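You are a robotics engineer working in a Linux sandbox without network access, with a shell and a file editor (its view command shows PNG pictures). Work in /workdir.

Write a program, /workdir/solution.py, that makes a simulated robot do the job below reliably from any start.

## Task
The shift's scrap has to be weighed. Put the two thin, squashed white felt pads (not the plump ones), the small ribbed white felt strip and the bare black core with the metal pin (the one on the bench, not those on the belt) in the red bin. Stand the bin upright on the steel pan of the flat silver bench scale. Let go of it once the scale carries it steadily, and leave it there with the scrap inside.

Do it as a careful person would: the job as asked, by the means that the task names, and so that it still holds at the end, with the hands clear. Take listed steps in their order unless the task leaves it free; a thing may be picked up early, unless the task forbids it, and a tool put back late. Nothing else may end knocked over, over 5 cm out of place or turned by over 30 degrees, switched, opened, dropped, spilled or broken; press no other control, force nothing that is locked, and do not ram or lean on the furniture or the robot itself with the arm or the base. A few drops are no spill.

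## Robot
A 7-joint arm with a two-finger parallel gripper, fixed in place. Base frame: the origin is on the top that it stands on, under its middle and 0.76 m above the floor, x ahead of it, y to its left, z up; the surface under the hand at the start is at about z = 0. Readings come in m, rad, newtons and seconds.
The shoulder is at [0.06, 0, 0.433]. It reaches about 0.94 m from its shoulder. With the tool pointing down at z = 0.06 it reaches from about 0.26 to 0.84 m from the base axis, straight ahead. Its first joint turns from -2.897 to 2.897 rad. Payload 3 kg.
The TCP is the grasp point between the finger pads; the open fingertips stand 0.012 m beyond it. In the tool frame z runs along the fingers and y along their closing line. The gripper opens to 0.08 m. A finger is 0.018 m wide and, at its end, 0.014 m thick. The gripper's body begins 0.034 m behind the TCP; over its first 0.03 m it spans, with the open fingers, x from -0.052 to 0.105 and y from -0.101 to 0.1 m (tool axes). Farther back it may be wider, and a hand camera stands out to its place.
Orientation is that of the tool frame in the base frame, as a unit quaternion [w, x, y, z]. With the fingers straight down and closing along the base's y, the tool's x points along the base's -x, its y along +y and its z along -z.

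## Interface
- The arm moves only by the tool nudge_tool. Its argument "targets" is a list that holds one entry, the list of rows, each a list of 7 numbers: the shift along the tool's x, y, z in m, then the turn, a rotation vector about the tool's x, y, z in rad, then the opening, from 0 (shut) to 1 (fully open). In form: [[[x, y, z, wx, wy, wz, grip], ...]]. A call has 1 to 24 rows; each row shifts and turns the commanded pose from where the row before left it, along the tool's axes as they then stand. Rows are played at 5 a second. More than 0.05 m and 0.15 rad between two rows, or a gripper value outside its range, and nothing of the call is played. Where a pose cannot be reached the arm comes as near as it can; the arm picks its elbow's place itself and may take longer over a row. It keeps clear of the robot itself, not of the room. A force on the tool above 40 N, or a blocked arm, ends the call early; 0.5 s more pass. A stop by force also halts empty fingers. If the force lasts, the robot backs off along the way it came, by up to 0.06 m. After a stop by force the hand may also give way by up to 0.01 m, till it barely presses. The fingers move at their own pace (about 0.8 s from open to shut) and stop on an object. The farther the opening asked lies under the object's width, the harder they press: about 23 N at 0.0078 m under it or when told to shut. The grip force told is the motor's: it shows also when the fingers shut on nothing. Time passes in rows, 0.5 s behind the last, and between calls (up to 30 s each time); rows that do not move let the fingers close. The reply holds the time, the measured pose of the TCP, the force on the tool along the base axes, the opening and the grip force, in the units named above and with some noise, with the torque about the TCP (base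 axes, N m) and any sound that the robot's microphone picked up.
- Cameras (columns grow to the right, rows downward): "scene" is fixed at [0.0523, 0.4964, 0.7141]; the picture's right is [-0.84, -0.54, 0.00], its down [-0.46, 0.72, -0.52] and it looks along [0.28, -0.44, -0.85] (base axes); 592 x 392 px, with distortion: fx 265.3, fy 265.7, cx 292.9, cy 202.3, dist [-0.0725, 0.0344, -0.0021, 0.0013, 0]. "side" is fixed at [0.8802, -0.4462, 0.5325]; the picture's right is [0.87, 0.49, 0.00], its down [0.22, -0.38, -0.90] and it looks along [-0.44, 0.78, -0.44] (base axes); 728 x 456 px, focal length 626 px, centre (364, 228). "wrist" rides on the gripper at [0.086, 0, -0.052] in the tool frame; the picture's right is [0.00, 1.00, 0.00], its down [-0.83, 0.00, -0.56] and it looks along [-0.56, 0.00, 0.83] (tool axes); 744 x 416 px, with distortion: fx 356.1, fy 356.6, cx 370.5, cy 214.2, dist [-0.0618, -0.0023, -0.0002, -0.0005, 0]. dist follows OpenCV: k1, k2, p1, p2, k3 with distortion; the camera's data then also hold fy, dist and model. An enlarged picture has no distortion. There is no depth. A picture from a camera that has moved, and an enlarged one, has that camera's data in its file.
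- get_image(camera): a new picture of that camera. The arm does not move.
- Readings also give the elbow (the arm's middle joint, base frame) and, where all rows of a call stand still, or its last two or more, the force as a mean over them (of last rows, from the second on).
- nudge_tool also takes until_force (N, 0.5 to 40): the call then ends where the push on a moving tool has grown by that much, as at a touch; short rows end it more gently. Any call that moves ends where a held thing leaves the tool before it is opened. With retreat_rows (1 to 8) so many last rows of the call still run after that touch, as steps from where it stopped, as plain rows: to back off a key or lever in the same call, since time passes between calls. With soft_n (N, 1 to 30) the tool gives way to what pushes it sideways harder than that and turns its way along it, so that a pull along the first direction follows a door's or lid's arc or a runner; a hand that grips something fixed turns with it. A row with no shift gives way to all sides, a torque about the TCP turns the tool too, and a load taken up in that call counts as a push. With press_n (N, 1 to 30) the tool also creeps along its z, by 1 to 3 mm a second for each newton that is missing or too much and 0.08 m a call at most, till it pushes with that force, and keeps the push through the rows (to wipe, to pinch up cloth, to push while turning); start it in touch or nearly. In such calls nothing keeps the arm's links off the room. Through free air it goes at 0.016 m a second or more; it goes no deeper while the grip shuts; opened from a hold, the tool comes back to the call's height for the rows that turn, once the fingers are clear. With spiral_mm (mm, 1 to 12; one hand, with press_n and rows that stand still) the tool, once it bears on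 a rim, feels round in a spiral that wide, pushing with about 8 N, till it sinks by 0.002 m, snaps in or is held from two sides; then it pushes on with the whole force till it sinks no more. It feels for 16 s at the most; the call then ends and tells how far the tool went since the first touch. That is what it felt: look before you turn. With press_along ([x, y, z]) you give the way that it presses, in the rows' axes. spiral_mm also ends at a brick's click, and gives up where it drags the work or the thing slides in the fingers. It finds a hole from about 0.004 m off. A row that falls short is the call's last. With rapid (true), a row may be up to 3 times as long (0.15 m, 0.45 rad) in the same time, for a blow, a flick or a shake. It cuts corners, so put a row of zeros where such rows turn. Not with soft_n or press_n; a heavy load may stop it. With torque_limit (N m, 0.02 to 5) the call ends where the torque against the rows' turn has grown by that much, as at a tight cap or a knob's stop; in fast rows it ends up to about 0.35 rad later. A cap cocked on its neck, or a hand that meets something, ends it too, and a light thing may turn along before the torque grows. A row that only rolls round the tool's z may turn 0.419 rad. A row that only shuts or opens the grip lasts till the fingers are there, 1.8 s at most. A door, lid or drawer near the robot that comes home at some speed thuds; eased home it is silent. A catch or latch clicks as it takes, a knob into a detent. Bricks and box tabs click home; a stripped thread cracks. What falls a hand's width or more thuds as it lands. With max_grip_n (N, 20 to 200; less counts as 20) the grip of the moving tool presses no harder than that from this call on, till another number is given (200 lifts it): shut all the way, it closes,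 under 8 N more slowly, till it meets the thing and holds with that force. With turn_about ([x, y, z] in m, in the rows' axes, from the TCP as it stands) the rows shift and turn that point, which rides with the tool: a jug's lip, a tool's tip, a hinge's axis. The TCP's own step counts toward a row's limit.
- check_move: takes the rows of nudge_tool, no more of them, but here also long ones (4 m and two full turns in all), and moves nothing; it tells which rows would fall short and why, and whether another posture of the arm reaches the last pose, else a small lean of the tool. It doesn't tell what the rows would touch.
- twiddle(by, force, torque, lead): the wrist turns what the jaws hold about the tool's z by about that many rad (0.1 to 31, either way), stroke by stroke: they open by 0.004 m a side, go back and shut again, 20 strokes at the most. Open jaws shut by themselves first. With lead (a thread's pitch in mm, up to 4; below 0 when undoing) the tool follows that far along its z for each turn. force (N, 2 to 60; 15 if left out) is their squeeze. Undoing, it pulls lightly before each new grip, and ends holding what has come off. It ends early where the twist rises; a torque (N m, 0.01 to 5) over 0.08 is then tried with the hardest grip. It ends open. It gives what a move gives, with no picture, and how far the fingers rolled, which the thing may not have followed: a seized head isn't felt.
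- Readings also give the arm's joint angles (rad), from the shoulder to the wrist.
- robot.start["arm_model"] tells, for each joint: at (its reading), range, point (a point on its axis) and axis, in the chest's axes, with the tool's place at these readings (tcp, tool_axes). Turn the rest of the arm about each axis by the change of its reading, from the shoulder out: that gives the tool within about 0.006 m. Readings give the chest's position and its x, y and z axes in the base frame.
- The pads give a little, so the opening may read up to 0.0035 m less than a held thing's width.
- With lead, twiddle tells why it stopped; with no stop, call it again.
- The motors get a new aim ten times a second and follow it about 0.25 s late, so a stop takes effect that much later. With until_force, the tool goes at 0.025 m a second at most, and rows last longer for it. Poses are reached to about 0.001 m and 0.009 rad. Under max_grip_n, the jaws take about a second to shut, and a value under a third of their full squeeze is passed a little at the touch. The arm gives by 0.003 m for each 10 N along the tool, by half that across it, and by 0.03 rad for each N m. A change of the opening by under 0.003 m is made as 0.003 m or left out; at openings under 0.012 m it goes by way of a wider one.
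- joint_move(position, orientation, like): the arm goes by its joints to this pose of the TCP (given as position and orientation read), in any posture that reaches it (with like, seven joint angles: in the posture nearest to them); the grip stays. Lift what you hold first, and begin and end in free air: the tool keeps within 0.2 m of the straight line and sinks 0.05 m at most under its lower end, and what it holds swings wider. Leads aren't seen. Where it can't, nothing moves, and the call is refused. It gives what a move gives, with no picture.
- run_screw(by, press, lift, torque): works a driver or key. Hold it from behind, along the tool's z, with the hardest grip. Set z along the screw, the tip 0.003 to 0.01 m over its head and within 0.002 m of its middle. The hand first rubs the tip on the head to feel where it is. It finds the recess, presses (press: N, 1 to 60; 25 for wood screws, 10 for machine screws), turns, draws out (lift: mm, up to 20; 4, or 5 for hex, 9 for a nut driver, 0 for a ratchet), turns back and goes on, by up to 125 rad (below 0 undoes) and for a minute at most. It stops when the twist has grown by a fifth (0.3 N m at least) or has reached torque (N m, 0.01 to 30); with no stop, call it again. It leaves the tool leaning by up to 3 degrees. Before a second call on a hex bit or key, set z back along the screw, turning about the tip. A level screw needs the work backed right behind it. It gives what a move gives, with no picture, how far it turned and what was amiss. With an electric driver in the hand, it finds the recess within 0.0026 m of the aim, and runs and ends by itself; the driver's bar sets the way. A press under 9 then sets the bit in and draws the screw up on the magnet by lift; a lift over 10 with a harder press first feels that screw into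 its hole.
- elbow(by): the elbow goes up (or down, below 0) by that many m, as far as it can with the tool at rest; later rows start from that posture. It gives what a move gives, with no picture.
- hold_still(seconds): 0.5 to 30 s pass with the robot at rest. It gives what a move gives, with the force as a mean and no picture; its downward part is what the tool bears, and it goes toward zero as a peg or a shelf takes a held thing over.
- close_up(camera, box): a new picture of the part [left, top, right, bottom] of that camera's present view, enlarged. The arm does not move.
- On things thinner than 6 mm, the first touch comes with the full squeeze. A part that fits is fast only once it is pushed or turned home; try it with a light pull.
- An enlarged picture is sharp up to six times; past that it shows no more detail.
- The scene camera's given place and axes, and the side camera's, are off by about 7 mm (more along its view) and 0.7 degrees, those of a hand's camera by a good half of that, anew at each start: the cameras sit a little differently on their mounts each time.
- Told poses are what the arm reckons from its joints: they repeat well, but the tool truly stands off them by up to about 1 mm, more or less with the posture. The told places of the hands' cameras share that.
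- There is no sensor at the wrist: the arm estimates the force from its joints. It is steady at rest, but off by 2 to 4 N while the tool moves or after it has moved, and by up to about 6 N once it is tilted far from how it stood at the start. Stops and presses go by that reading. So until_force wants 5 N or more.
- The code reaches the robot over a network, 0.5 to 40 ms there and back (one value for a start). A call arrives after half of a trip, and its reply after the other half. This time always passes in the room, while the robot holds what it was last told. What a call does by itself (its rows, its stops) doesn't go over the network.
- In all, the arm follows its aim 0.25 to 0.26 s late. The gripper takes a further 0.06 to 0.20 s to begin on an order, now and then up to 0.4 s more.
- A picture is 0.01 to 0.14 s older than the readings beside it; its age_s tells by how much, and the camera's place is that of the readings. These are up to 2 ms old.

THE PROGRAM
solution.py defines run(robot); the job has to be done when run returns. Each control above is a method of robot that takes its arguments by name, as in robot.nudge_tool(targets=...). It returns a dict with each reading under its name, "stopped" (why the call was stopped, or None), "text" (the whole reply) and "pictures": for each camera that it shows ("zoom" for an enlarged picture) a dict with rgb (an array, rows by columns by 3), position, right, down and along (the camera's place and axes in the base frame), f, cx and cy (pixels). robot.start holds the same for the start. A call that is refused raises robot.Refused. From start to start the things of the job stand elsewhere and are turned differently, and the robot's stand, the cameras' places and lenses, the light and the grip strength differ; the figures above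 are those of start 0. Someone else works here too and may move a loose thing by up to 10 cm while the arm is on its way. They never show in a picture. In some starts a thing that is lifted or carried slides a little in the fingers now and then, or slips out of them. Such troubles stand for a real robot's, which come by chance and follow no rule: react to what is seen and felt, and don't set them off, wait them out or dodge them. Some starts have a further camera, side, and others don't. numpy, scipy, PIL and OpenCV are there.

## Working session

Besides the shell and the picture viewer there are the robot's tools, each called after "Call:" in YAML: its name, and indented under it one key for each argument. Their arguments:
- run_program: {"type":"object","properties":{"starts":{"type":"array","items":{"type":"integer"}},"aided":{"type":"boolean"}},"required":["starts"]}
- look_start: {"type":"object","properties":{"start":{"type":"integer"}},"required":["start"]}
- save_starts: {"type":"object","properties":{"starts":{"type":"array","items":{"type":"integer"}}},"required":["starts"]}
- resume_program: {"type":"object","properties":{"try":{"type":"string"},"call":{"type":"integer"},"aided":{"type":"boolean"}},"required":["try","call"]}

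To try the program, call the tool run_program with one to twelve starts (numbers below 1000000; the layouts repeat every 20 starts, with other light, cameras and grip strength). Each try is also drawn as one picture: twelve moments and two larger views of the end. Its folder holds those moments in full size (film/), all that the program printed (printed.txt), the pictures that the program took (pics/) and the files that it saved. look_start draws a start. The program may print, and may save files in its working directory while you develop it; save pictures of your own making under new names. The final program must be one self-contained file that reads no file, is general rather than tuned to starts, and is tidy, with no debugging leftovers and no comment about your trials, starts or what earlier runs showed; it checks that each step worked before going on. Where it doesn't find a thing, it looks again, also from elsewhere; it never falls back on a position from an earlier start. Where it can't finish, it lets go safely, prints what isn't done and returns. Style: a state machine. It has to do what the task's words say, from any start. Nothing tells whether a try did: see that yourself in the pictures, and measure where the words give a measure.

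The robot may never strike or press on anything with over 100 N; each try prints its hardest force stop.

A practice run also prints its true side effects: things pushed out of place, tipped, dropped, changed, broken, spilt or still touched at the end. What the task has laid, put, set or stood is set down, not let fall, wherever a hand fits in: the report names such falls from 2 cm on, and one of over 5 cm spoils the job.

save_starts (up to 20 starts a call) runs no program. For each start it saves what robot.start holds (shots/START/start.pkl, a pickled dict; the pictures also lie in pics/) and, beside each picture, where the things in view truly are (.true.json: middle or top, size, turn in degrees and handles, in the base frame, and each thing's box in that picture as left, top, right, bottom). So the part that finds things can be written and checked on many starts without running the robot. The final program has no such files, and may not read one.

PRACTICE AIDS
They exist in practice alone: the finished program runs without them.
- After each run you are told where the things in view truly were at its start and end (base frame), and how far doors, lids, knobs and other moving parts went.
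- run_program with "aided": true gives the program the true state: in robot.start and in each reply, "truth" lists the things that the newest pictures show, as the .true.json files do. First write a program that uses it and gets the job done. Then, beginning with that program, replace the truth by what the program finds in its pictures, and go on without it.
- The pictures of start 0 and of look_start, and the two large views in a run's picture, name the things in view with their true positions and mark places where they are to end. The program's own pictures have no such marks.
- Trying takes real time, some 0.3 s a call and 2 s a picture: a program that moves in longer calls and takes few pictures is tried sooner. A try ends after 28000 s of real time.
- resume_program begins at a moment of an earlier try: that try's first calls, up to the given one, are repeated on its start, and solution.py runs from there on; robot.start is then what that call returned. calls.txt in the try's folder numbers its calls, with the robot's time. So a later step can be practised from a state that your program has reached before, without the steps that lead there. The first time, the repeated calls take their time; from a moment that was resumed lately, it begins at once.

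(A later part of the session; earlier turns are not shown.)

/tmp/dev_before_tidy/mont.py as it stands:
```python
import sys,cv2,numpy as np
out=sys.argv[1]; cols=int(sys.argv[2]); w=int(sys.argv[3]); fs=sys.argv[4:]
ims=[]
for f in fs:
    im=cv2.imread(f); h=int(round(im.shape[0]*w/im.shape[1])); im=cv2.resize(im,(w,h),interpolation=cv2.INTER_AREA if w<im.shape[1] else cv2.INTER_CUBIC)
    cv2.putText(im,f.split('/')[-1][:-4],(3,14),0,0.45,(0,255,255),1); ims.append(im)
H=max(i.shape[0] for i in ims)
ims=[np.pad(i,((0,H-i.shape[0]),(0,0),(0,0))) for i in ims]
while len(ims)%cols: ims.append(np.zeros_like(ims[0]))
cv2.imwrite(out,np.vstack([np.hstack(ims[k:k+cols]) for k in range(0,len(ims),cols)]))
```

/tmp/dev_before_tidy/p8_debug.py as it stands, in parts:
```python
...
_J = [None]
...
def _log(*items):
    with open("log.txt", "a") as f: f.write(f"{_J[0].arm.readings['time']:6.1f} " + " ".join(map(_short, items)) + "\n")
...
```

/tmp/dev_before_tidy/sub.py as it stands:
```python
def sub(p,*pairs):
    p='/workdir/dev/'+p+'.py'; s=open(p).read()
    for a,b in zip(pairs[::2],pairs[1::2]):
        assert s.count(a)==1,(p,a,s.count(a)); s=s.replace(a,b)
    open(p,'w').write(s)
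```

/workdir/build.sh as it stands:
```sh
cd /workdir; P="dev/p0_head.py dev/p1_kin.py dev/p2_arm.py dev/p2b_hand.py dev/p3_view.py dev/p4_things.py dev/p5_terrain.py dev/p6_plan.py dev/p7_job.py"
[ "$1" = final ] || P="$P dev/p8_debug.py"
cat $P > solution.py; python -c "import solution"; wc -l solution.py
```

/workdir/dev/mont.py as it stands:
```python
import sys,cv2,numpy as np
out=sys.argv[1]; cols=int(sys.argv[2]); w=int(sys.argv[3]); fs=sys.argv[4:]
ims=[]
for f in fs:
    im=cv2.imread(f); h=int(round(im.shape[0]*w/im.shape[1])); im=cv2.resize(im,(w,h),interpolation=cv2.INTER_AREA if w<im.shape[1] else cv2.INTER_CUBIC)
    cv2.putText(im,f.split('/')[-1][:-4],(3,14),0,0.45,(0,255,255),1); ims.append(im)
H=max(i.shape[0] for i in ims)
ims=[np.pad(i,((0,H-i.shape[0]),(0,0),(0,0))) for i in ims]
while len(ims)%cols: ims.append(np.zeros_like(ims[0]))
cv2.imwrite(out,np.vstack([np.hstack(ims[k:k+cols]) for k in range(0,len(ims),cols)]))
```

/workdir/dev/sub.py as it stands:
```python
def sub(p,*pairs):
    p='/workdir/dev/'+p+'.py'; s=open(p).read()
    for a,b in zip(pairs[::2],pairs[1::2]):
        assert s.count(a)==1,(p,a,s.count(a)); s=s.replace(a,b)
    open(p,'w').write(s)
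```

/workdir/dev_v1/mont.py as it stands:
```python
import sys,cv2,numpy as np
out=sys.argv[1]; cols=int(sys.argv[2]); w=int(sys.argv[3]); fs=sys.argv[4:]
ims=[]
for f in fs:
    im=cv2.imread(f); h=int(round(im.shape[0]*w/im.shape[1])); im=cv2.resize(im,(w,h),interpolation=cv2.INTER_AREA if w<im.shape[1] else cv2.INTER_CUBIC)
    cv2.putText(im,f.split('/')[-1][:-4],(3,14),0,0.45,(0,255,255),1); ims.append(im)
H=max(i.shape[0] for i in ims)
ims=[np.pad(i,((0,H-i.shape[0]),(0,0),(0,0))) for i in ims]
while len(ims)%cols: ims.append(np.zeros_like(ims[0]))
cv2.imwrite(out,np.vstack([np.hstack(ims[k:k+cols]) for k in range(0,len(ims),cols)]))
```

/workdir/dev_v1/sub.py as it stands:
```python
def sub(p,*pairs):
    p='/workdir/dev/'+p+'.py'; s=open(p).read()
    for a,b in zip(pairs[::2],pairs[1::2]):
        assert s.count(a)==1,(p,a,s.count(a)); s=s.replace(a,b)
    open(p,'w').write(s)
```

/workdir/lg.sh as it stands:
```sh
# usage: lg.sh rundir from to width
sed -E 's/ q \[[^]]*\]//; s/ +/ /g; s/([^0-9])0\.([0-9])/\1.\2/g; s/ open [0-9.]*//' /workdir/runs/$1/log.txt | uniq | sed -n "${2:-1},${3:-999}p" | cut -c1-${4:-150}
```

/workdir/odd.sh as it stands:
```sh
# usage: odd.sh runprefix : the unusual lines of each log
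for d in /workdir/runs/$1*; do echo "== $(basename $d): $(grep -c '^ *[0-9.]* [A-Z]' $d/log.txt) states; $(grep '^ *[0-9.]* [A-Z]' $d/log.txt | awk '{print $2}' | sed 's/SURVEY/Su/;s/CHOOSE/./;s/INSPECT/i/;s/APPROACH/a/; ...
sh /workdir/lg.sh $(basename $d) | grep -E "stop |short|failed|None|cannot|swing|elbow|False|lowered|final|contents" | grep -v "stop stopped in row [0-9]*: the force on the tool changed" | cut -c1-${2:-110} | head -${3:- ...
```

Call:
run_program:
  starts: [124,125,135,136,137,139,129,130,131,132]

```text
start 124: the program ran to its end; ended at 237 s after 167 calls; force stops 0; side effects: none; picture: runs/026_start124/film.png
truly, at the start (base frame, m): crushed pad middle [0.781, 0.302, 0.006], turned -10.0 degrees; reject bin middle [0.342, 0.296, 0.043], turned 84.0 degrees; crushed pad middle [0.653, 0.324, 0.006], turned -2.0 degrees; ribbed felt strip middle [0.523, 0.566, 0.005], turned -135.0 degrees; core with a torn wire middle [0.516, 0.445, 0.009], turned -135.0 degrees; bench scale pan top [0.578, 0.129, 0.018], turned -135.0 degrees
truly, at the end (base frame, m): crushed pad middle [0.516, 0.129, 0.027], turned -67.0 degrees; reject bin middle [0.575, 0.13, 0.061], turned -45.0 degrees; crushed pad middle [0.612, 0.167, 0.027], turned -67.0 degrees; ribbed felt strip middle [0.576, 0.197, 0.026], turned -43.0 degrees; core with a torn wire middle [0.53, 0.103, 0.03], turned -110.0 degrees; bench scale pan top [0.578, 0.129, 0.018], turned -135.0 degrees; bench scale middle [0.566, 0.142, 0.009], turned -135.0 degrees; bench scale tare button middle [0.466, 0.163, 0.019], slid to -0.0 (shut 0.0, open 0.002); wick sleeve middle [0.428, -0.029, 0.009], turned -155.0 degrees; wick sleeve middle [0.452, -0.049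, 0.009], turned -57.0 degrees; wick sleeve middle [0.409, -0.012, 0.008], turned -72.0 degrees; wick sleeve middle [0.397, -0.008, 0.013], turned -82.0 degrees; wick sleeve middle [0.419, -0.033, 0.014], turned -117.0 degrees; wick sleeve middle [0.454, -0.053, 0.009], turned -55.0 degrees; wick sleeve middle [0.463, -0.059, 0.009], turned -59.0 degrees; wick sleeve middle [0.411, -0.017, 0.009], turned -72.0 degrees
truly, parts that move: bench scale tare button slides from 0 (shut) to 2 (open) mm: -0 at the start, -0 to -0 on the way, -0 at the end; test key slides from 0 (shut) to 5 (open) mm: -0 at the start, -0 to -0 on the way, -0 at the end; tester power switch turns from 0 (shut) to 90 (open) degrees: 90 at the start, 90 to 90 on the way, 90 at the end; emergency stop slides from 0 (shut) to 9 (open) mm: -0 at the start, -0 to -0 on the way, -0 at the end; call lamp switch turns from 0 (shut) to 90 (open) degrees: 0 at the start, 0 to 0 on the way, 0 at the end; bench lamp switch turns from 0 (shut) to 90 (open) degrees: 90 at the start, 90 to 90 on the way, 90 at the end

start 125: the program ran to its end; ended at 197 s after 138 calls; force stops 0; side effects: none; picture: runs/026_start125/film.png
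truly, at the start (base frame, m): crushed pad middle [0.746, 0.338, 0.006], turned -10.0 degrees; reject bin middle [0.25, 0.259, 0.043], turned -150.0 degrees; crushed pad middle [0.618, 0.359, 0.006], turned -2.0 degrees; ribbed felt strip middle [0.488, 0.601, 0.005], turned -135.0 degrees; core with a torn wire middle [0.481, 0.481, 0.009], turned -135.0 degrees; bench scale pan top [0.543, 0.164, 0.018], turned -135.0 degrees; bench scale tare button middle [0.431, 0.199, 0.019], slid to -0.0 (shut 0.0, open 0.002)
truly, at the end (base frame, m): crushed pad middle [0.541, 0.109, 0.027], turned -48.0 degrees; reject bin middle [0.541, 0.167, 0.061], turned 135.0 degrees; crushed pad middle [0.504, 0.132, 0.027], turned 113.0 degrees; ribbed felt strip middle [0.577, 0.202, 0.026], turned 113.0 degrees; core with a torn wire middle [0.551, 0.215, 0.03], turned 75.0 degrees; bench scale pan top [0.543, 0.164, 0.018], turned -135.0 degrees; bench scale middle [0.53, 0.177, 0.009], turned -135.0 degrees; bench scale tare button middle [0.431, 0.199, 0.019], slid to -0.0 (shut 0.0, open 0.002); wick sleeve middle [0.393, 0.006, 0.009], turned -155.0 degrees; wick sleeve middle [0.416, -0.014, 0.009], turned -57.0 degrees; wick sleeve middle [0.374, 0.023, 0.008], turned -72.0 degrees; wick sleeve middle [0.362, 0.027, 0.013], turned -82.0 degrees; wick sleeve middle [0.384, 0.002, 0.014], turned -117.0 degrees; wick sleeve middle [0.419, -0.018, 0.009], turned -55.0 degrees; wick sleeve middle [0.427, -0.024, 0.009], turned -59.0 degrees; wick sleeve middle [0.376, 0.018, 0.009], turned -72.0 degrees
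truly, parts that move: bench scale tare button slides from 0 (shut) to 2 (open) mm: -0 at the start, -0 to -0 on the way, -0 at the end; test key slides from 0 (shut) to 5 (open) mm: -0 at the start, -0 to -0 on the way, -0 at the end; tester power switch turns from 0 (shut) to 90 (open) degrees: 90 at the start, 90 to 90 on the way, 90 at the end; emergency stop slides from 0 (shut) to 9 (open) mm: -0 at the start, -0 to -0 on the way, -0 at the end; call lamp switch turns from 0 (shut) to 90 (open) degrees: 0 at the start, 0 to 0 on the way, 0 at the end; bench lamp switch turns from 0 (shut) to 90 (open) degrees: 90 at the start, 90 to 90 on the way, 90 at the end

start 135: the program ran to its end; ended at 212 s after 146 calls; force stops 0; side effects: none; picture: runs/026_start135/film.png
truly, at the start (base frame, m): crushed pad middle [0.816, 0.338, 0.006], turned -10.0 degrees; reject bin middle [0.271, 0.291, 0.043], turned -125.0 degrees; crushed pad middle [0.689, 0.359, 0.006], turned -2.0 degrees; ribbed felt strip middle [0.558, 0.601, 0.005], turned -135.0 degrees; core with a torn wire middle [0.552, 0.481, 0.009], turned -135.0 degrees; bench scale pan top [0.614, 0.164, 0.018], turned -135.0 degrees; wick sleeve middle [0.454, 0.002, 0.014], turned -117.0 degrees; wick sleeve middle [0.416, 0.017, 0.017], turned 3.0 degrees; wick sleeve middle [0.433, 0.027, 0.013], turned -82.0 degrees; wick sleeve middle [0.428, 0.031, 0.012], turned -79.0 degrees; wick sleeve middle [0.458, -0.016, 0.014], turned -74.0 degrees; wick sleeve middle [0.441, 0.027, 0.009], turned -74.0 degrees; wick sleeve middle [0.427, 0.012, 0.013], turned -37.0 degrees; wick sleeve middle [0.446, 0.018, 0.009], turned -72.0 degrees; wick sleeve middle [0.463, 0.006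, 0.009], turned -155.0 degrees; wick sleeve middle [0.445, 0.023, 0.008], turned -72.0 degrees
truly, at the end (base frame, m): crushed pad middle [0.607, 0.103, 0.027], turned -44.0 degrees; reject bin middle [0.612, 0.166, 0.061], turned 135.0 degrees; crushed pad middle [0.574, 0.132, 0.027], turned 114.0 degrees; ribbed felt strip middle [0.65, 0.203, 0.026], turned 116.0 degrees; core with a torn wire middle [0.629, 0.215, 0.031], turned 49.0 degrees; bench scale pan top [0.614, 0.164, 0.018], turned -135.0 degrees; bench scale middle [0.601, 0.177, 0.009], turned -135.0 degrees; bench scale tare button middle [0.501, 0.199, 0.019], slid to -0.0 (shut 0.0, open 0.002); wick sleeve middle [0.463, 0.006, 0.009], turned -155.0 degrees; wick sleeve middle [0.487, -0.014, 0.009], turned -57.0 degrees; wick sleeve middle [0.445, 0.023, 0.008], turned -72.0 degrees; wick sleeve middle [0.433, 0.027, 0.013], turned -82.0 degrees; wick sleeve middle [0.454, 0.002, 0.014], turned -117.0 degrees; wick sleeve middle [0.49, -0.018, 0.009], turned -55.0 degrees; wick sleeve middle [0.446, 0.018, 0.009], turned -72.0 degrees; wick sleeve middle [0.498, -0.024, 0.009], turned -59.0 degrees
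truly, parts that move: bench scale tare button slides from 0 (shut) to 2 (open) mm: -0 at the start, -0 to -0 on the way, -0 at the end; test key slides from 0 (shut) to 5 (open) mm: -0 at the start, -0 to -0 on the way, -0 at the end; tester power switch turns from 0 (shut) to 90 (open) degrees: 90 at the start, 90 to 90 on the way, 90 at the end; emergency stop slides from 0 (shut) to 9 (open) mm: -0 at the start, -0 to -0 on the way, -0 at the end; call lamp switch turns from 0 (shut) to 90 (open) degrees: 0 at the start, 0 to 0 on the way, 0 at the end; bench lamp switch turns from 0 (shut) to 90 (open) degrees: 90 at the start, 90 to 90 on the way, 90 at the end

start 136: the program ran to its end; ended at 232 s after 166 calls; force stops 0; side effects: none; picture: runs/026_start136/film.png
truly, at the start (base frame, m): crushed pad middle [0.816, 0.338, 0.006], turned -10.0 degrees; reject bin middle [0.324, 0.434, 0.043], turned -61.0 degrees; crushed pad middle [0.689, 0.359, 0.006], turned -2.0 degrees; ribbed felt strip middle [0.558, 0.601, 0.005], turned -135.0 degrees; core with a torn wire middle [0.552, 0.481, 0.009], turned -135.0 degrees; bench scale pan top [0.614, 0.164, 0.018], turned -135.0 degrees; bench scale tare button middle [0.501, 0.199, 0.019], slid to -0.0 (shut 0.0, open 0.002)
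truly, at the end (base frame, m): crushed pad middle [0.639, 0.205, 0.027], turned -19.0 degrees; reject bin middle [0.612, 0.166, 0.061], turned -45.0 degrees; crushed pad middle [0.619, 0.116, 0.027], turned -17.0 degrees; ribbed felt strip middle [0.576, 0.13, 0.026], turned -67.0 degrees; core with a torn wire middle [0.661, 0.185, 0.031], turned -137.0 degrees; bench scale pan top [0.614, 0.164, 0.018], turned -135.0 degrees; bench scale middle [0.601, 0.177, 0.009], turned -135.0 degrees; bench scale tare button middle [0.501, 0.199, 0.019], slid to -0.0 (shut 0.0, open 0.002); wick sleeve middle [0.463, 0.006, 0.009], turned -155.0 degrees; wick sleeve middle [0.487, -0.014, 0.009], turned -57.0 degrees; wick sleeve middle [0.445, 0.023, 0.008], turned -72.0 degrees; wick sleeve middle [0.454, 0.002, 0.014], turned -117.0 degrees; wick sleeve middle [0.433, 0.027, 0.013], turned -82.0 degrees; wick sleeve middle [0.49, -0.018, 0.009], turned -55.0 degrees; wick sleeve middle [0.498, -0.024, 0.009], turned -59.0 degrees; wick sleeve middle [0.446, 0.018, 0.009], turned -72.0 degrees
truly, parts that move: bench scale tare button slides from 0 (shut) to 2 (open) mm: -0 at the start, -0 to -0 on the way, -0 at the end; test key slides from 0 (shut) to 5 (open) mm: -0 at the start, -0 to -0 on the way, -0 at the end; tester power switch turns from 0 (shut) to 90 (open) degrees: 90 at the start, 90 to 90 on the way, 90 at the end; emergency stop slides from 0 (shut) to 9 (open) mm: -0 at the start, -0 to -0 on the way, -0 at the end; call lamp switch turns from 0 (shut) to 90 (open) degrees: 0 at the start, 0 to 0 on the way, 0 at the end; bench lamp switch turns from 0 (shut) to 90 (open) degrees: 90 at the start, 90 to 90 on the way, 90 at the end

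start 137: the program ran to its end; ended at 259 s after 184 calls; force stops 1, the hardest at 40 N; side effects: none; picture: runs/026_start137/film.png
truly, at the start (base frame, m): crushed pad middle [0.781, 0.302, 0.006], turned -10.0 degrees; reject bin middle [0.351, 0.301, 0.043], turned -74.0 degrees; crushed pad middle [0.654, 0.324, 0.006], turned -2.0 degrees; ribbed felt strip middle [0.523, 0.566, 0.005], turned -135.0 degrees; core with a torn wire middle [0.516, 0.445, 0.009], turned -135.0 degrees; bench scale pan top [0.578, 0.129, 0.018], turned -135.0 degrees; bench scale tare button middle [0.466, 0.163, 0.019], slid to -0.0 (shut 0.0, open 0.002); bench scale middle [0.566, 0.141, 0.009], turned -135.0 degrees
truly, at the end (base frame, m): crushed pad middle [0.541, 0.1, 0.027], turned -68.0 degrees; reject bin middle [0.577, 0.131, 0.061], turned -45.0 degrees; crushed pad middle [0.61, 0.165, 0.027], turned 163.0 degrees; ribbed felt strip middle [0.58, 0.068, 0.026], turned -43.0 degrees; core with a torn wire middle [0.625, 0.158, 0.041], turned 67.0 degrees; bench scale pan top [0.578, 0.129, 0.018], turned -135.0 degrees; wick sleeve middle [0.514, -0.087, 0.005], turned -133.0 degrees; wick sleeve middle [0.494, -0.07, 0.005], turned -131.0 degrees; wick sleeve middle [0.515, -0.101, 0.005], turned 13.0 degrees; wick sleeve middle [0.488, -0.073, 0.005], turned -131.0 degrees; wick sleeve middle [0.522, -0.111, 0.005], turned -60.0 degrees; wick sleeve middle [0.51, -0.102, 0.005], turned 16.0 degrees; wick sleeve middle [0.477, -0.056, 0.005], turned -132.0 degrees; wick sleeve middle [0.494, -0.09, 0.005], turned -61.0 degrees; bench scale middle [0.566, 0.141, 0.009], turned -135.0 degrees; wick sleeve middle [0.484, -0.078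, 0.005], turned -130.0 degrees
truly, parts that move: bench scale tare button slides from 0 (shut) to 2 (open) mm: -0 at the start, -0 to -0 on the way, -0 at the end; test key slides from 0 (shut) to 5 (open) mm: -0 at the start, -0 to -0 on the way, -0 at the end; tester power switch turns from 0 (shut) to 90 (open) degrees: 90 at the start, 90 to 90 on the way, 90 at the end; emergency stop slides from 0 (shut) to 9 (open) mm: -0 at the start, -0 to -0 on the way, -0 at the end; call lamp switch turns from 0 (shut) to 90 (open) degrees: 0 at the start, 0 to 0 on the way, 0 at the end; bench lamp switch turns from 0 (shut) to 90 (open) degrees: 90 at the start, 90 to 90 on the way, 90 at the end; counter zero key slides from 0 (shut) to 5 (open) mm: -0 at the start, -0 to -0 on the way, -0 at the end

start 139: the program ran to its end; ended at 273 s after 187 calls; force stops 0; side effects: none; picture: runs/026_start139/film.png
truly, at the start (base frame, m): crushed pad middle [0.337, -0.816, 0.006], turned -100.0 degrees; reject bin middle [0.204, -0.233, 0.043], turned -3.0 degrees; crushed pad middle [0.359, -0.689, 0.006], turned -92.0 degrees; ribbed felt strip middle [0.601, -0.559, 0.005], turned 135.0 degrees; core with a torn wire middle [0.481, -0.552, 0.009], turned 135.0 degrees; bench scale pan top [0.164, -0.614, 0.018], turned 135.0 degrees
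truly, at the end (base frame, m): crushed pad middle [0.169, -0.276, 0.009], turned 158.0 degrees; reject bin middle [0.201, -0.233, 0.043], turned -3.0 degrees; crushed pad middle [0.205, -0.183, 0.009], turned -25.0 degrees; ribbed felt strip middle [0.164, -0.179, 0.008], turned -8.0 degrees; core with a torn wire middle [0.177, -0.268, 0.024], turned -98.0 degrees; bench scale pan top [0.164, -0.614, 0.018], turned 135.0 degrees; bench scale tare button middle [0.199, -0.501, 0.019], slid to -0.0 (shut 0.0, open 0.002); wick sleeve middle [0.016, -0.416, 0.017], turned -87.0 degrees; wick sleeve middle [0.027, -0.433, 0.013], turned -172.0 degrees; wick sleeve middle [0.027, -0.441, 0.009], turned -164.0 degrees; wick sleeve middle [0.012, -0.427, 0.013], turned -127.0 degrees; wick sleeve middle [0.001, -0.419, 0.012], turned -151.0 degrees; wick sleeve middle [0.008, -0.43, 0.012], turned -132.0 degrees; wick sleeve middle [-0.011, -0.405, 0.013], turned 146.0 degrees; wick sleeve middle [0.018, -0.446, 0.009], turned -162.0 degrees; wick sleeve middle [0.006, -0.434, 0.01], turned -138.0 degrees
truly, parts that move: bench scale tare button slides from 0 (shut) to 2 (open) mm: -0 at the start, -0 to -0 on the way, -0 at the end; tester power switch turns from 0 (shut) to 90 (open) degrees: 90 at the start, 90 to 90 on the way, 90 at the end; test key slides from 0 (shut) to 5 (open) mm: -0 at the start, -0 to -0 on the way, -0 at the end; call lamp switch turns from 0 (shut) to 90 (open) degrees: 0 at the start, 0 to 0 on the way, 0 at the end; emergency stop slides from 0 (shut) to 9 (open) mm: -0 at the start, -0 to -0 on the way, -0 at the end
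Not done: the bin is not known to stand on the scale's pan.

start 129: the program ran to its end; ended at 202 s after 142 calls; force stops 0; side effects: none; picture: runs/026_start129/film.png
truly, at the start (base frame, m): crushed pad middle [0.781, 0.302, 0.006], turned -10.0 degrees; reject bin middle [0.276, 0.395, 0.043], turned 130.0 degrees; crushed pad middle [0.653, 0.324, 0.006], turned -2.0 degrees; ribbed felt strip middle [0.523, 0.566, 0.005], turned -135.0 degrees; core with a torn wire middle [0.516, 0.445, 0.009], turned -135.0 degrees; bench scale pan top [0.578, 0.129, 0.018], turned -135.0 degrees
truly, at the end (base frame, m): crushed pad middle [0.632, 0.132, 0.027], turned 113.0 degrees; reject bin middle [0.578, 0.133, 0.061], turned 135.0 degrees; crushed pad middle [0.572, 0.182, 0.027], turned -17.0 degrees; ribbed felt strip middle [0.535, 0.111, 0.026], turned -77.0 degrees; core with a torn wire middle [0.629, 0.162, 0.03], turned 64.0 degrees; bench scale pan top [0.578, 0.129, 0.018], turned -135.0 degrees; bench scale middle [0.566, 0.142, 0.009], turned -135.0 degrees; bench scale tare button middle [0.466, 0.163, 0.019], slid to -0.0 (shut 0.0, open 0.002); wick sleeve middle [0.428, -0.029, 0.009], turned -155.0 degrees; wick sleeve middle [0.452, -0.049, 0.009], turned -57.0 degrees; wick sleeve middle [0.409, -0.012, 0.008], turned -72.0 degrees; wick sleeve middle [0.397, -0.008, 0.013], turned -82.0 degrees; wick sleeve middle [0.419, -0.033, 0.014], turned -117.0 degrees; wick sleeve middle [0.454, -0.053, 0.009], turned -55.0 degrees; wick sleeve middle [0.463, -0.059, 0.009], turned -59.0 degrees; wick sleeve middle [0.411, -0.017, 0.009], turned -72.0 degrees
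truly, parts that move: bench scale tare button slides from 0 (shut) to 2 (open) mm: -0 at the start, -0 to -0 on the way, -0 at the end; test key slides from 0 (shut) to 5 (open) mm: -0 at the start, -0 to -0 on the way, -0 at the end; tester power switch turns from 0 (shut) to 90 (open) degrees: 90 at the start, 90 to 90 on the way, 90 at the end; emergency stop slides from 0 (shut) to 9 (open) mm: -0 at the start, -0 to -0 on the way, -0 at the end; call lamp switch turns from 0 (shut) to 90 (open) degrees: 0 at the start, 0 to 0 on the way, 0 at the end; bench lamp switch turns from 0 (shut) to 90 (open) degrees: 90 at the start, 90 to 90 on the way, 90 at the end

start 130: the program ran to its end; ended at 230 s after 162 calls; force stops 0; side effects: none; picture: runs/026_start130/film.png
truly, at the start (base frame, m): crushed pad middle [0.746, 0.338, 0.006], turned -10.0 degrees; reject bin middle [0.252, 0.442, 0.043], turned 49.0 degrees; crushed pad middle [0.618, 0.359, 0.006], turned -2.0 degrees; ribbed felt strip middle [0.488, 0.601, 0.005], turned -135.0 degrees; core with a torn wire middle [0.481, 0.481, 0.009], turned -135.0 degrees; bench scale pan top [0.543, 0.164, 0.018], turned -135.0 degrees
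truly, at the end (base frame, m): crushed pad middle [0.55, 0.118, 0.027], turned -17.0 degrees; reject bin middle [0.544, 0.169, 0.061], turned -45.0 degrees; crushed pad middle [0.507, 0.131, 0.027], turned 113.0 degrees; ribbed felt strip middle [0.579, 0.206, 0.026], turned 110.0 degrees; core with a torn wire middle [0.562, 0.215, 0.031], turned 48.0 degrees; bench scale pan top [0.543, 0.164, 0.018], turned -135.0 degrees; bench scale middle [0.53, 0.177, 0.009], turned -135.0 degrees; bench scale tare button middle [0.431, 0.199, 0.019], slid to -0.0 (shut 0.0, open 0.002); wick sleeve middle [0.393, 0.006, 0.009], turned -155.0 degrees; wick sleeve middle [0.416, -0.014, 0.009], turned -57.0 degrees; wick sleeve middle [0.374, 0.023, 0.008], turned -72.0 degrees; wick sleeve middle [0.362, 0.027, 0.013], turned -82.0 degrees; wick sleeve middle [0.384, 0.002, 0.014], turned -117.0 degrees; wick sleeve middle [0.419, -0.018, 0.009], turned -55.0 degrees; wick sleeve middle [0.427, -0.024, 0.009], turned -59.0 degrees; wick sleeve middle [0.376, 0.018, 0.009], turned -72.0 degrees
truly, parts that move: bench scale tare button slides from 0 (shut) to 2 (open) mm: -0 at the start, -0 to -0 on the way, -0 at the end; test key slides from 0 (shut) to 5 (open) mm: -0 at the start, -0 to -0 on the way, -0 at the end; tester power switch turns from 0 (shut) to 90 (open) degrees: 90 at the start, 90 to 90 on the way, 90 at the end; call lamp switch turns from 0 (shut) to 90 (open) degrees: 0 at the start, 0 to 0 on the way, 0 at the end; emergency stop slides from 0 (shut) to 9 (open) mm: -0 at the start, -0 to -0 on the way, -0 at the end

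start 131: the program ran to its end; ended at 235 s after 172 calls; force stops 0; side effects: none; picture: runs/026_start131/film.png
truly, at the start (base frame, m): crushed pad middle [0.746, 0.338, 0.006], turned -10.0 degrees; reject bin middle [0.3, 0.405, 0.043], turned 153.0 degrees; crushed pad middle [0.618, 0.359, 0.006], turned -2.0 degrees; ribbed felt strip middle [0.488, 0.601, 0.005], turned -135.0 degrees; core with a torn wire middle [0.481, 0.481, 0.009], turned -135.0 degrees; bench scale pan top [0.543, 0.164, 0.018], turned -135.0 degrees; bench scale tare button middle [0.431, 0.199, 0.019], slid to -0.0 (shut 0.0, open 0.002); bench scale middle [0.53, 0.177, 0.009], turned -135.0 degrees; wick sleeve middle [0.357, 0.031, 0.012], turned -79.0 degrees; wick sleeve middle [0.362, 0.027, 0.013], turned -82.0 degrees; wick sleeve middle [0.356, 0.039, 0.009], turned -86.0 degrees; wick sleeve middle [0.36, 0.034, 0.009], turned -84.0 degrees; wick sleeve middle [0.371, 0.027, 0.009], turned -74.0 degrees; wick sleeve middle [0.345, 0.017, 0.017], turned 3.0 degrees; wick sleeve middle [0.374, 0.023, 0.008], turned -72.0 degrees; wick sleeve middle [0.382, 0.029, 0.005], turned -117.0 degrees
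truly, at the end (base frame, m): crushed pad middle [0.572, 0.206, 0.027], turned -20.0 degrees; reject bin middle [0.539, 0.166, 0.061], turned 135.0 degrees; crushed pad middle [0.502, 0.132, 0.027], turned 113.0 degrees; ribbed felt strip middle [0.541, 0.117, 0.026], turned 162.0 degrees; core with a torn wire middle [0.589, 0.183, 0.031], turned -161.0 degrees; bench scale pan top [0.543, 0.164, 0.018], turned -135.0 degrees; bench scale middle [0.53, 0.177, 0.009], turned -135.0 degrees; bench scale tare button middle [0.431, 0.199, 0.019], slid to -0.0 (shut 0.0, open 0.002); wick sleeve middle [0.393, 0.006, 0.009], turned -155.0 degrees; wick sleeve middle [0.374, 0.023, 0.008], turned -72.0 degrees; wick sleeve middle [0.362, 0.027, 0.013], turned -82.0 degrees; wick sleeve middle [0.416, -0.014, 0.009], turned -57.0 degrees; wick sleeve middle [0.384, 0.002, 0.014], turned -117.0 degrees; wick sleeve middle [0.376, 0.018, 0.009], turned -72.0 degrees; wick sleeve middle [0.419, -0.018, 0.009], turned -55.0 degrees; wick sleeve middle [0.427, -0.024, 0.009], turned -59.0 degrees
truly, parts that move: bench scale tare button slides from 0 (shut) to 2 (open) mm: -0 at the start, -0 to -0 on the way, -0 at the end; test key slides from 0 (shut) to 5 (open) mm: -0 at the start, -0 to -0 on the way, -0 at the end; tester power switch turns from 0 (shut) to 90 (open) degrees: 90 at the start, 90 to 90 on the way, 90 at the end; emergency stop slides from 0 (shut) to 9 (open) mm: -0 at the start, -0 to -0 on the way, -0 at the end; call lamp switch turns from 0 (shut) to 90 (open) degrees: 0 at the start, 0 to 0 on the way, 0 at the end; bench lamp switch turns from 0 (shut) to 90 (open) degrees: 90 at the start, 90 to 90 on the way, 90 at the end

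start 132: the program ran to its end; ended at 240 s after 171 calls; force stops 0; side effects: none; picture: runs/026_start132/film.png
truly, at the start (base frame, m): crushed pad middle [0.816, -0.339, 0.006], turned -55.0 degrees; reject bin middle [0.512, -0.056, 0.043], turned 179.0 degrees; crushed pad middle [0.741, -0.234, 0.006], turned -47.0 degrees; ribbed felt strip middle [0.82, 0.03, 0.005], turned 180.0 degrees; core with a torn wire middle [0.73, -0.051, 0.009], turned 180.0 degrees; bench scale pan top [0.55, -0.318, 0.018], turned 180.0 degrees; bench scale tare button middle [0.495, -0.214, 0.019], slid to -0.0 (shut 0.0, open 0.002)
truly, at the end (base frame, m): crushed pad middle [0.596, -0.33, 0.027], turned 63.0 degrees; reject bin middle [0.55, -0.316, 0.061], turned 90.0 degrees; crushed pad middle [0.499, -0.315, 0.027], turned -111.0 degrees; ribbed felt strip middle [0.615, -0.311, 0.026], turned 62.0 degrees; core with a torn wire middle [0.606, -0.299, 0.039], turned 161.0 degrees; bench scale pan top [0.55, -0.318, 0.018], turned 180.0 degrees; bench scale middle [0.55, -0.3, 0.009], turned 180.0 degrees; bench scale tare button middle [0.495, -0.214, 0.019], slid to -0.0 (shut 0.0, open 0.002); finished core middle [0.722, -0.612, 0.006], turned 87.0 degrees; fitted pad middle [0.738, -0.613, 0.007], turned 87.0 degrees; vaporiser core middle [0.591, -0.615, 0.006], turned -69.0 degrees
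truly, parts that move: bench scale tare button slides from 0 (shut) to 2 (open) mm: -0 at the start, -0 to -0 on the way, -0 at the end; test key slides from 0 (shut) to 5 (open) mm: -0 at the start, -0 to -0 on the way, -0 at the end; tester power switch turns from 0 (shut) to 90 (open) degrees: 90 at the start, 90 to 90 on the way, 90 at the end; emergency stop slides from 0 (shut) to 9 (open) mm: -0 at the start, -0 to -0 on the way, -0 at the end; call lamp switch turns from 0 (shut) to 90 (open) degrees: 0 at the start, 0 to 0 on the way, 0 at the end; bench lamp switch turns from 0 (shut) to 90 (open) degrees: 90 at the start, 90 to 90 on the way, 90 at the end
```

View /workdir/runs/026_start139/film.png

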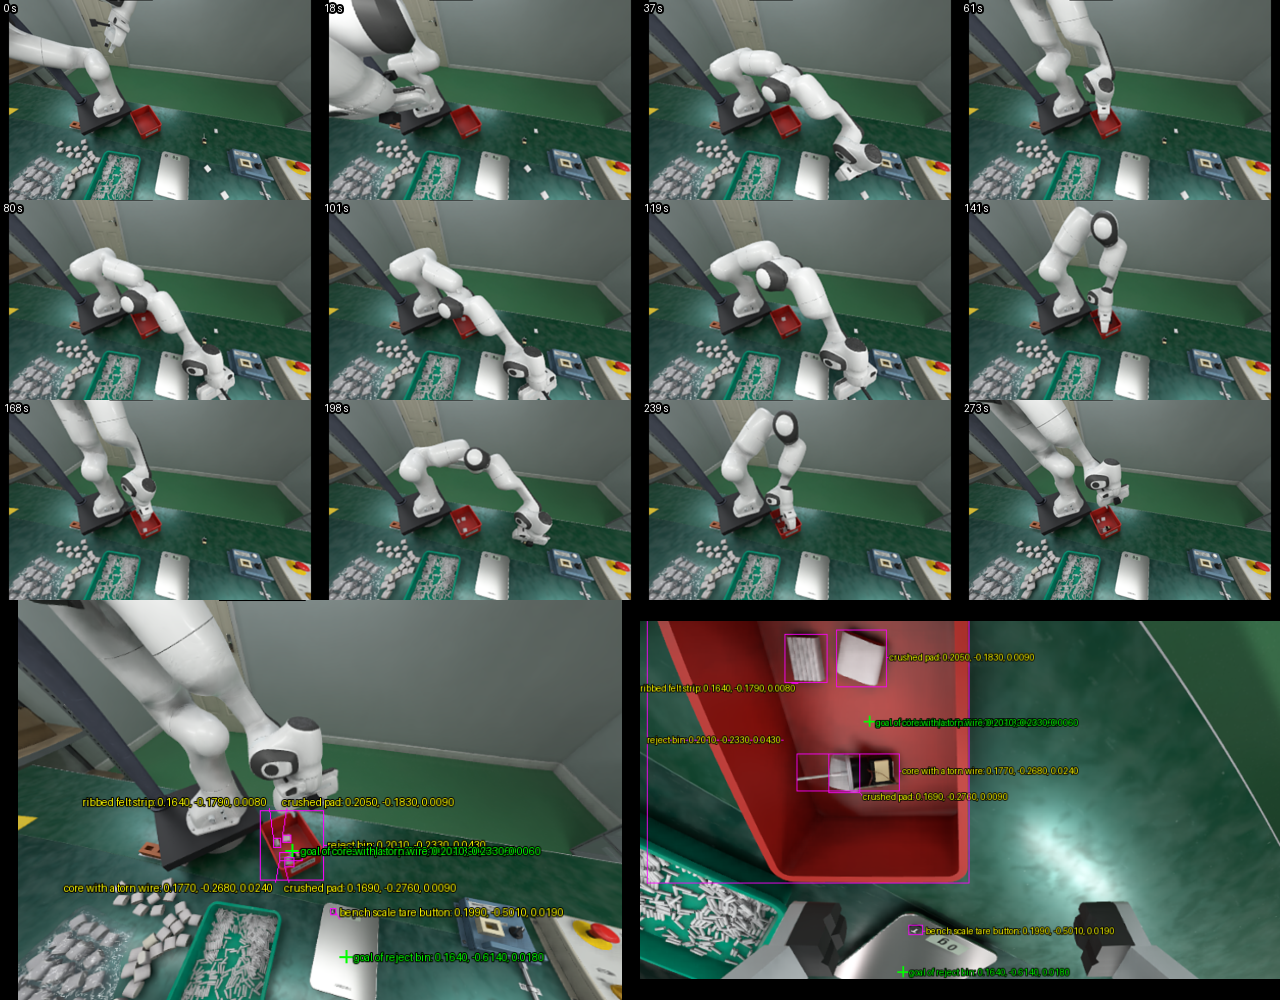

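```bash
cd /workdir && tail -50 runs/026_start139/calls.txt | cut -c1-160 | paste - - - ; ls runs/026_start139 runs/026_start139/pics | head -100 | tr '\n' ' '; echo; grep -v -E "nudge_tool$|get_image$|check_move$|hold_still$" runs/026_start137/calls.txt | head; cat dev/pics_at.py
```

```text
138 216.8 s nudge_tool	139 216.8 s get_image	140 217.9 s check_move
141 219.2 s nudge_tool	142 220.3 s nudge_tool	143 224.0 s nudge_tool
144 225.7 s nudge_tool	145 227.2 s hold_still	146 227.9 s check_move
147 232.7 s nudge_tool	148 232.7 s get_image	149 233.4 s check_move
150 234.1 s nudge_tool	151 239.4 s nudge_tool	152 239.4 s get_image
153 240.4 s nudge_tool	154 241.9 s nudge_tool	155 243.0 s nudge_tool
156 243.9 s elbow	157 244.0 s check_move	158 246.7 s nudge_tool
159 246.7 s get_image	160 249.2 s elbow	161 249.3 s check_move
162 252.2 s nudge_tool	163 252.2 s get_image	164 252.8 s check_move
165 256.1 s nudge_tool	166 256.1 s get_image	167 256.5 s check_move
168 257.2 s nudge_tool	169 258.3 s nudge_tool	170 262.0 s nudge_tool
171 263.1 s nudge_tool	172 263.2 s check_move	173 263.3 s check_move
174 263.4 s check_move	175 263.4 s check_move	176 263.5 s check_move
177 263.5 s check_move	178 263.6 s check_move	179 263.6 s check_move
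180 264.7 s nudge_tool	181 265.4 s nudge_tool	182 266.2 s nudge_tool
183 266.9 s nudge_tool	184 267.8 s nudge_tool	185 269.3 s nudge_tool
186 270.4 s nudge_tool	187 272.5 s nudge_tool	
runs/026_start139: calls.txt film film.png pics printed.txt solution.py  runs/026_start139/pics: 000_scene.json 000_scene.png 000_side.json 000_side.png 000_wrist.json 000_wrist.png 002_wrist.json 002_wrist.png 005_wrist.json 005_wrist.png 007_wrist.json 007_wrist.png 009_wrist.json 009_wrist.png 012_wrist.json 012_wrist.png 014_wrist.json 014_wrist.png 016_wrist.json 016_wrist.png 019_wrist.json 019_wrist.png 023_wrist.json 023_wrist.png 026_wrist.json 026_wrist.png 040_wrist.json 040_wrist.png 043_wrist.json 043_wrist.png 048_wrist.json 048_wrist.png 055_wrist.json 055_wrist.png 059_wrist.json 059_wrist.png 071_wrist.json 071_wrist.png 075_wrist.json 075_wrist.png 087_wrist.json 087_wrist.png 090_wrist.json 090_wrist.png 102_wrist.json 102_wrist.png 106_wrist.json 106_wrist.png 115_wrist.json 115_wrist.png 118_wrist.json 118_wrist.png 129_wrist.json 129_wrist.png 133_wrist.json 133_wrist.png 140_wrist.json 140_wrist.png 144_wrist.json 144_wrist.png 160_wrist.json 160_wrist.png 164_wrist.json 164_wrist.png 167_wrist.json 167_wrist.png 177_wrist.json 177_wrist.png 182_wrist.json 182_wrist.png 189_wrist.json 189_wrist.png 194_wrist.json 194_wrist.png 197_wrist.json 197_wrist.png 
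1 1.9 s joint_move
# usage: pics_at.py rundir t0 t1 [cols width] -> /tmp/m.png
import sys,glob,subprocess
d='/workdir/runs/'+sys.argv[1]; t0,t1=map(float,sys.argv[2:4])
calls=[l.split() for l in open(d+'/calls.txt')]
times=[float(c[1]) for c in calls if len(c)>3 and c[3]=='get_image']
files=sorted(glob.glob(d+'/pics/*_wrist.png'))[1:]
if len(files)!=len(times): print('mismatch',len(files),len(times))
sel=[(t,f) for t,f in zip(times,files) if t0<=t<=t1]
print([(t,f[-13:-10]) for t,f in sel])
subprocess.run(['python','/workdir/dev/mont.py','/tmp/m.png',*(sys.argv[4:6] or ['3','500']),*[f for _,f in sel]])
```

```bash
cd /workdir && python - <<'EOF'
import sys; sys.path.insert(0,'/workdir/dev')
from sub import sub
sub('p8_debug', """    def get_image(self, **k):
""","""    def check_move(self, **k):
        r = self._r.check_move(**k)
        if "would fall short" in r: _log("  check_move:", str(r)[:600].replace("\\n", " | "), "q", _J[0].arm.joints)
        return r
    def get_image(self, **k):
""")
EOF
sh build.sh
```

```text
1844 solution.py
```

Call:
run_program:
  starts: [139,137]

```text
start 139: the program ran to its end; ended at 251 s after 168 calls; force stops 0; side effects: none; picture: runs/027_start139/film.png
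truly, at the start (base frame, m): crushed pad middle [0.337, -0.816, 0.006], turned -100.0 degrees; reject bin middle [0.204, -0.233, 0.043], turned -3.0 degrees; crushed pad middle [0.359, -0.689, 0.006], turned -92.0 degrees; ribbed felt strip middle [0.601, -0.559, 0.005], turned 135.0 degrees; core with a torn wire middle [0.481, -0.552, 0.009], turned 135.0 degrees; bench scale pan top [0.164, -0.614, 0.018], turned 135.0 degrees
truly, at the end (base frame, m): crushed pad middle [0.169, -0.182, 0.009], turned 171.0 degrees; reject bin middle [0.201, -0.233, 0.043], turned -3.0 degrees; crushed pad middle [0.155, -0.265, 0.009], turned -34.0 degrees; ribbed felt strip middle [0.205, -0.182, 0.008], turned 156.0 degrees; core with a torn wire middle [0.176, -0.277, 0.014], turned -100.0 degrees; bench scale pan top [0.164, -0.614, 0.018], turned 135.0 degrees; bench scale tare button middle [0.199, -0.501, 0.019], slid to -0.0 (shut 0.0, open 0.002); wick sleeve middle [0.016, -0.416, 0.017], turned -87.0 degrees; wick sleeve middle [0.027, -0.433, 0.013], turned -172.0 degrees; wick sleeve middle [0.027, -0.441, 0.009], turned -164.0 degrees; wick sleeve middle [0.012, -0.427, 0.013], turned -127.0 degrees; wick sleeve middle [0.001, -0.419, 0.012], turned -151.0 degrees; wick sleeve middle [0.008, -0.43, 0.012], turned -132.0 degrees; wick sleeve middle [-0.011, -0.405, 0.013], turned 146.0 degrees; wick sleeve middle [0.018, -0.446, 0.009], turned -162.0 degrees; wick sleeve middle [0.006, -0.434, 0.01], turned -138.0 degrees
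truly, parts that move: bench scale tare button slides from 0 (shut) to 2 (open) mm: -0 at the start, -0 to -0 on the way, -0 at the end; test key slides from 0 (shut) to 5 (open) mm: -0 at the start, -0 to -0 on the way, -0 at the end; tester power switch turns from 0 (shut) to 90 (open) degrees: 90 at the start, 90 to 90 on the way, 90 at the end; emergency stop slides from 0 (shut) to 9 (open) mm: -0 at the start, -0 to -0 on the way, -0 at the end; call lamp switch turns from 0 (shut) to 90 (open) degrees: 0 at the start, 0 to 0 on the way, 0 at the end
Not done: the bin is not known to stand on the scale's pan.

start 137: the program ran to its end; ended at 205 s after 145 calls; force stops 0; side effects: none; picture: runs/027_start137/film.png
truly, at the start (base frame, m): crushed pad middle [0.781, 0.302, 0.006], turned -10.0 degrees; reject bin middle [0.351, 0.301, 0.043], turned -74.0 degrees; crushed pad middle [0.654, 0.324, 0.006], turned -2.0 degrees; ribbed felt strip middle [0.523, 0.566, 0.005], turned -135.0 degrees; core with a torn wire middle [0.516, 0.445, 0.009], turned -135.0 degrees; bench scale pan top [0.578, 0.129, 0.018], turned -135.0 degrees; bench scale tare button middle [0.466, 0.163, 0.019], slid to -0.0 (shut 0.0, open 0.002); bench scale middle [0.566, 0.141, 0.009], turned -135.0 degrees
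truly, at the end (base frame, m): crushed pad middle [0.633, 0.129, 0.027], turned 112.0 degrees; reject bin middle [0.576, 0.131, 0.061], turned -45.0 degrees; crushed pad middle [0.572, 0.183, 0.027], turned -17.0 degrees; ribbed felt strip middle [0.54, 0.097, 0.026], turned -67.0 degrees; core with a torn wire middle [0.628, 0.156, 0.03], turned 64.0 degrees; bench scale pan top [0.578, 0.129, 0.018], turned -135.0 degrees; bench scale middle [0.566, 0.141, 0.009], turned -135.0 degrees; bench scale tare button middle [0.466, 0.163, 0.019], slid to -0.0 (shut 0.0, open 0.002); wick sleeve middle [0.436, -0.02, 0.005], turned -133.0 degrees; wick sleeve middle [0.462, -0.042, 0.005], turned -131.0 degrees; wick sleeve middle [0.433, -0.024, 0.005], turned -133.0 degrees; wick sleeve middle [0.396, 0.008, 0.009], turned -112.0 degrees; wick sleeve middle [0.477, -0.056, 0.005], turned -132.0 degrees; wick sleeve middle [0.428, -0.029, 0.009], turned -155.0 degrees; wick sleeve middle [0.406, -0.008, 0.009], turned -74.0 degrees; wick sleeve middle [0.452, -0.049, 0.009], turned -57.0 degrees
truly, parts that move: bench scale tare button slides from 0 (shut) to 2 (open) mm: -0 at the start, -0 to -0 on the way, -0 at the end; test key slides from 0 (shut) to 5 (open) mm: -0 at the start, -0 to -0 on the way, -0 at the end; tester power switch turns from 0 (shut) to 90 (open) degrees: 90 at the start, 90 to 90 on the way, 90 at the end; emergency stop slides from 0 (shut) to 9 (open) mm: -0 at the start, -0 to -0 on the way, -0 at the end; call lamp switch turns from 0 (shut) to 90 (open) degrees: 0 at the start, 0 to 0 on the way, 0 at the end; bench lamp switch turns from 0 (shut) to 90 (open) degrees: 90 at the start, 90 to 90 on the way, 90 at the end
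```

```bash
cd /workdir && awk '$1>215' runs/027_start139/log.txt | sed -E 's/ +/ /g' | cut -c1-700 | awk '!/check_move/ || n++<3'; sh odd.sh 027_start137
```

```text
 220.9 CHOOSE at [ 0.198 -0.273 0.155 -0.137 0.175 0.384] q [ 0.234 0.415 -0.831 3.023 0.579 -0.209 -1.014] open 0.0799
 220.9 COUNT at [ 0.198 -0.273 0.155 -0.137 0.175 0.384] q [ 0.234 0.415 -0.831 3.023 0.579 -0.209 -1.014] open 0.0799
 220.9 elbow 0.1902
 221.8 elbow still 0.1902
 224.6 find_bin [ 0.203 -0.232 -0.052 0. ]
 224.6 contents {'felt': 3, 'core': 1}
 224.6 FIND_SCALE at [ 0.22 -0.239 0.361 -0.349 0.524 0. ] q [ 1.11 1.023 -1.991 2.642 0.466 1.485 -1.115] open 0.0799
 224.6 elbow 0.3074
 230.1 find_scale [ 0.175 -0.6 2.357 0. ]
 230.1 GRIP_BIN at [ 0.19 -0.614 0.329 -0.698 0.524 0. ] q [ 1.401 -0.735 -2.48 1.368 -0.625 1.688 -0.318] open 0.0799
 234.0 confirm bin [ 0. -0.002 -0.007]
 235.1 line_up (0.3003 [[ 0.275 -0.238 0.059 -1.63 0. 0. ] [ 0.214 -0.562 0.077 -0.785 0. 0. ]]) 8
 241.0 CARRY_BIN at [ 0.275 -0.238 0.059 -1.63 0. 0. ] q [ 1.255 -0.742 -2.48 2.611 -1.772 0.438 2.056] open 0.0040
 241.0 check_move: {'stopped': None, 'text': "would fall short: row 1 (row 1: the arm would meet the robot's body; short by 0.038 m and 0.0 rad; another posture of the arm reaches the last pose)", 'would fall short': "row 1 (row 1: the arm would meet the robot's body; short by 0.038 m and 0.0 rad; another posture of the arm reaches the last pose)", 'pictures': {}} q [ 1.255 -0.742 -2.48 2.611 -1.772 0.438 2.056]
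 241.0 cannot follow
 241.0 check_move: {'stopped': None, 'text': "would fall short: row 1 (row 1: the arm would meet the robot's body; short by 0.038 m and 0.0 rad; another posture of the arm reaches the last pose)", 'would fall short': "row 1 (row 1: the arm would meet the robot's body; short by 0.038 m and 0.0 rad; another posture of the arm reaches the last pose)", 'pictures': {}} q [ 1.255 -0.742 -2.48 2.611 -1.772 0.438 2.056]
 241.0 cannot follow
 241.0 travel failed 1 ((0 [[ 0.233 -0.642 0.119 -0.785 0. 0. ] [ 0.214 -0.562 0.077 -0.785 0. 0. ]]))
 241.0 check_move: {'stopped': None, 'text': "would fall short: row 1 (row 1: the arm would meet the robot's body; short by 0.038 m and 0.0 rad; another posture of the arm reaches the last pose)", 'would fall short': "row 1 (row 1: the arm would meet the robot's body; short by 0.038 m and 0.0 rad; another posture of the arm reaches the last pose)", 'pictures': {}} q [ 1.255 -0.742 -2.48 2.611 -1.772 0.438 2.056]
 241.0 cannot follow
 241.0 cannot follow
 241.0 travel failed 1 ((0 [[ 0.233 -0.642 0.119 -0.785 0. 0. ] [ 0.214 -0.562 0.077 -0.785 0. 0. ]]))
 241.0 CARRY_BIN at [ 0.275 -0.238 0.059 -1.63 0. 0. ] q [ 1.255 -0.742 -2.48 2.611 -1.772 0.438 2.056] open 0.0040
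 241.0 cannot follow
 241.0 cannot follow
 241.0 travel failed 1 ((0 [[ 0.275 -0.238 0.101 -1.63 0. 0. ] [ 0.275 -0.238 0.059 -1.63 0. 0. ]]))
 241.0 cannot follow
 241.0 cannot follow
 241.0 travel failed 1 ((0 [[ 0.275 -0.238 0.101 -1.63 0. 0. ] [ 0.275 -0.238 0.059 -1.63 0. 0. ]]))
 241.0 GIVE_UP at [ 0.275 -0.238 0.059 -1.63 0. 0. ] q [ 1.255 -0.742 -2.48 2.611 -1.772 0.438 2.056] open 0.0040
 242.6 stop stopped in row 3: the force on the tool changed by as much as was aske [-0.001 -0.001 0.013]
 244.7 lowered True 0.0011 (-1.7000 -1.3000 4.5000)
== 027_start137: 30 states; Su IPS IPS IPS IPS . c fs g k h d v c 
 1.9 swing True
 54.6 elbow .1701
 72.0 stop stopped in row 1: the held thing left the tool; the commanded pose is [ 0. 0. -0.]
 161.4 contents {'felt': 3, 'core': 1}
 187.3 lowered True -.0012 (2.2000 -.3000 3.1000)
 203.6 final COUNT [-0. -.004] -1.5645
 204.9 contents {'felt': 3, 'core': 1}
```

```bash
cd /workdir && cat runs/026_start137/calls.txt | awk '{printf "%s:%s%s ", $1,$2,substr($4,1,1)} END{print ""}'; cat runs/026_start137/printed.txt
```

```text
1:1.9j 2:1.9g 3:4.2n 4:4.2g 5:6.4n 6:6.4g 7:8.5n 8:8.5g 9:10.5n 10:10.5g 11:12.4n 12:12.4g 13:14.4n 14:14.4g 15:16.4n 16:16.4g 17:19.9c 18:24.5n 19:24.5g 20:25.0c 21:27.9n 22:27.9g 23:28.4c 24:29.1n 25:30.0n 26:33.7n 27:34.8n 28:36.3h 29:37.5n 30:39.1h 31:40.3n 32:41.8h 33:42.9n 34:44.4n 35:45.5n 36:45.6c 37:49.2n 38:49.2g 39:51.3c 40:55.4n 41:55.4g 42:56.0c 43:60.5n 44:60.5g 45:61.1c 46:61.8n 47:63.0n 48:66.7n 49:67.7n 50:69.2h 51:69.8c 52:73.5n 53:73.6g 54:74.3c 55:75.0n 56:80.3n 57:80.3g 58:81.3n 59:82.8n 60:83.9n 61:85.6c 62:88.3n 63:88.4g 64:89.1c 65:92.6n 66:92.6g 67:93.4c 68:94.1n 69:95.2n 70:99.0n 71:100.1n 72:101.6h 73:102.3c 74:102.8n 75:103.7n 76:105.2h 77:105.4c 78:108.9n 79:108.9g 80:110.0c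 81:114.5n 82:114.5g 83:115.2c 84:116.0n 85:121.3n 86:121.3g 87:122.2n 88:124.0n 89:125.1n 90:126.7c 91:129.6n 92:129.6g 93:130.2c 94:132.9n 95:132.9g 96:133.6c 97:134.3n 98:135.4n 99:139.2n 100:140.2n 101:141.7h 102:142.5c 103:146.0n 104:146.0g 105:146.7c 106:147.4n 107:152.7n 108:152.7g 109:153.9n 110:155.4n 111:156.5n 112:158.1c 113:161.4n 114:161.4g 115:162.2c 116:165.5n 117:165.5g 118:166.1c 119:167.0n 120:167.9n 121:171.7n 122:173.3n 123:174.8h 124:175.6c 125:179.3n 126:183.0n 127:183.0g 128:183.7c 129:184.4n 130:189.7n 131:189.7g 132:190.7n 133:192.2n 134:193.3n 135:193.5c 136:196.0n 137:196.0g 138:196.6c 139:200.7n 140:200.7g 141:201.3c 142:204.6n 143:204.6g 144:205.8c 145:207.9n 146:208.0g 147:208.8c 148:213.1n 149:213.1g 150:213.5c 151:214.2n 152:215.3n 153:219.1n 154:220.2n 155:220.3c 156:224.0n 157:224.0g 158:226.2n 159:229.5n 160:230.2n 161:230.9n 162:231.7n 163:232.4n 164:233.9h 165:235.4h 166:236.9h 167:238.4h 168:239.9h 169:241.4h 170:242.6n 171:244.1n 172:245.2n 173:245.4c 174:247.9n 175:247.9g 176:248.5c 177:249.3n 178:249.3g 179:249.9c 180:254.6n 181:254.7g 182:255.3c 183:258.6n 184:258.6g 
```

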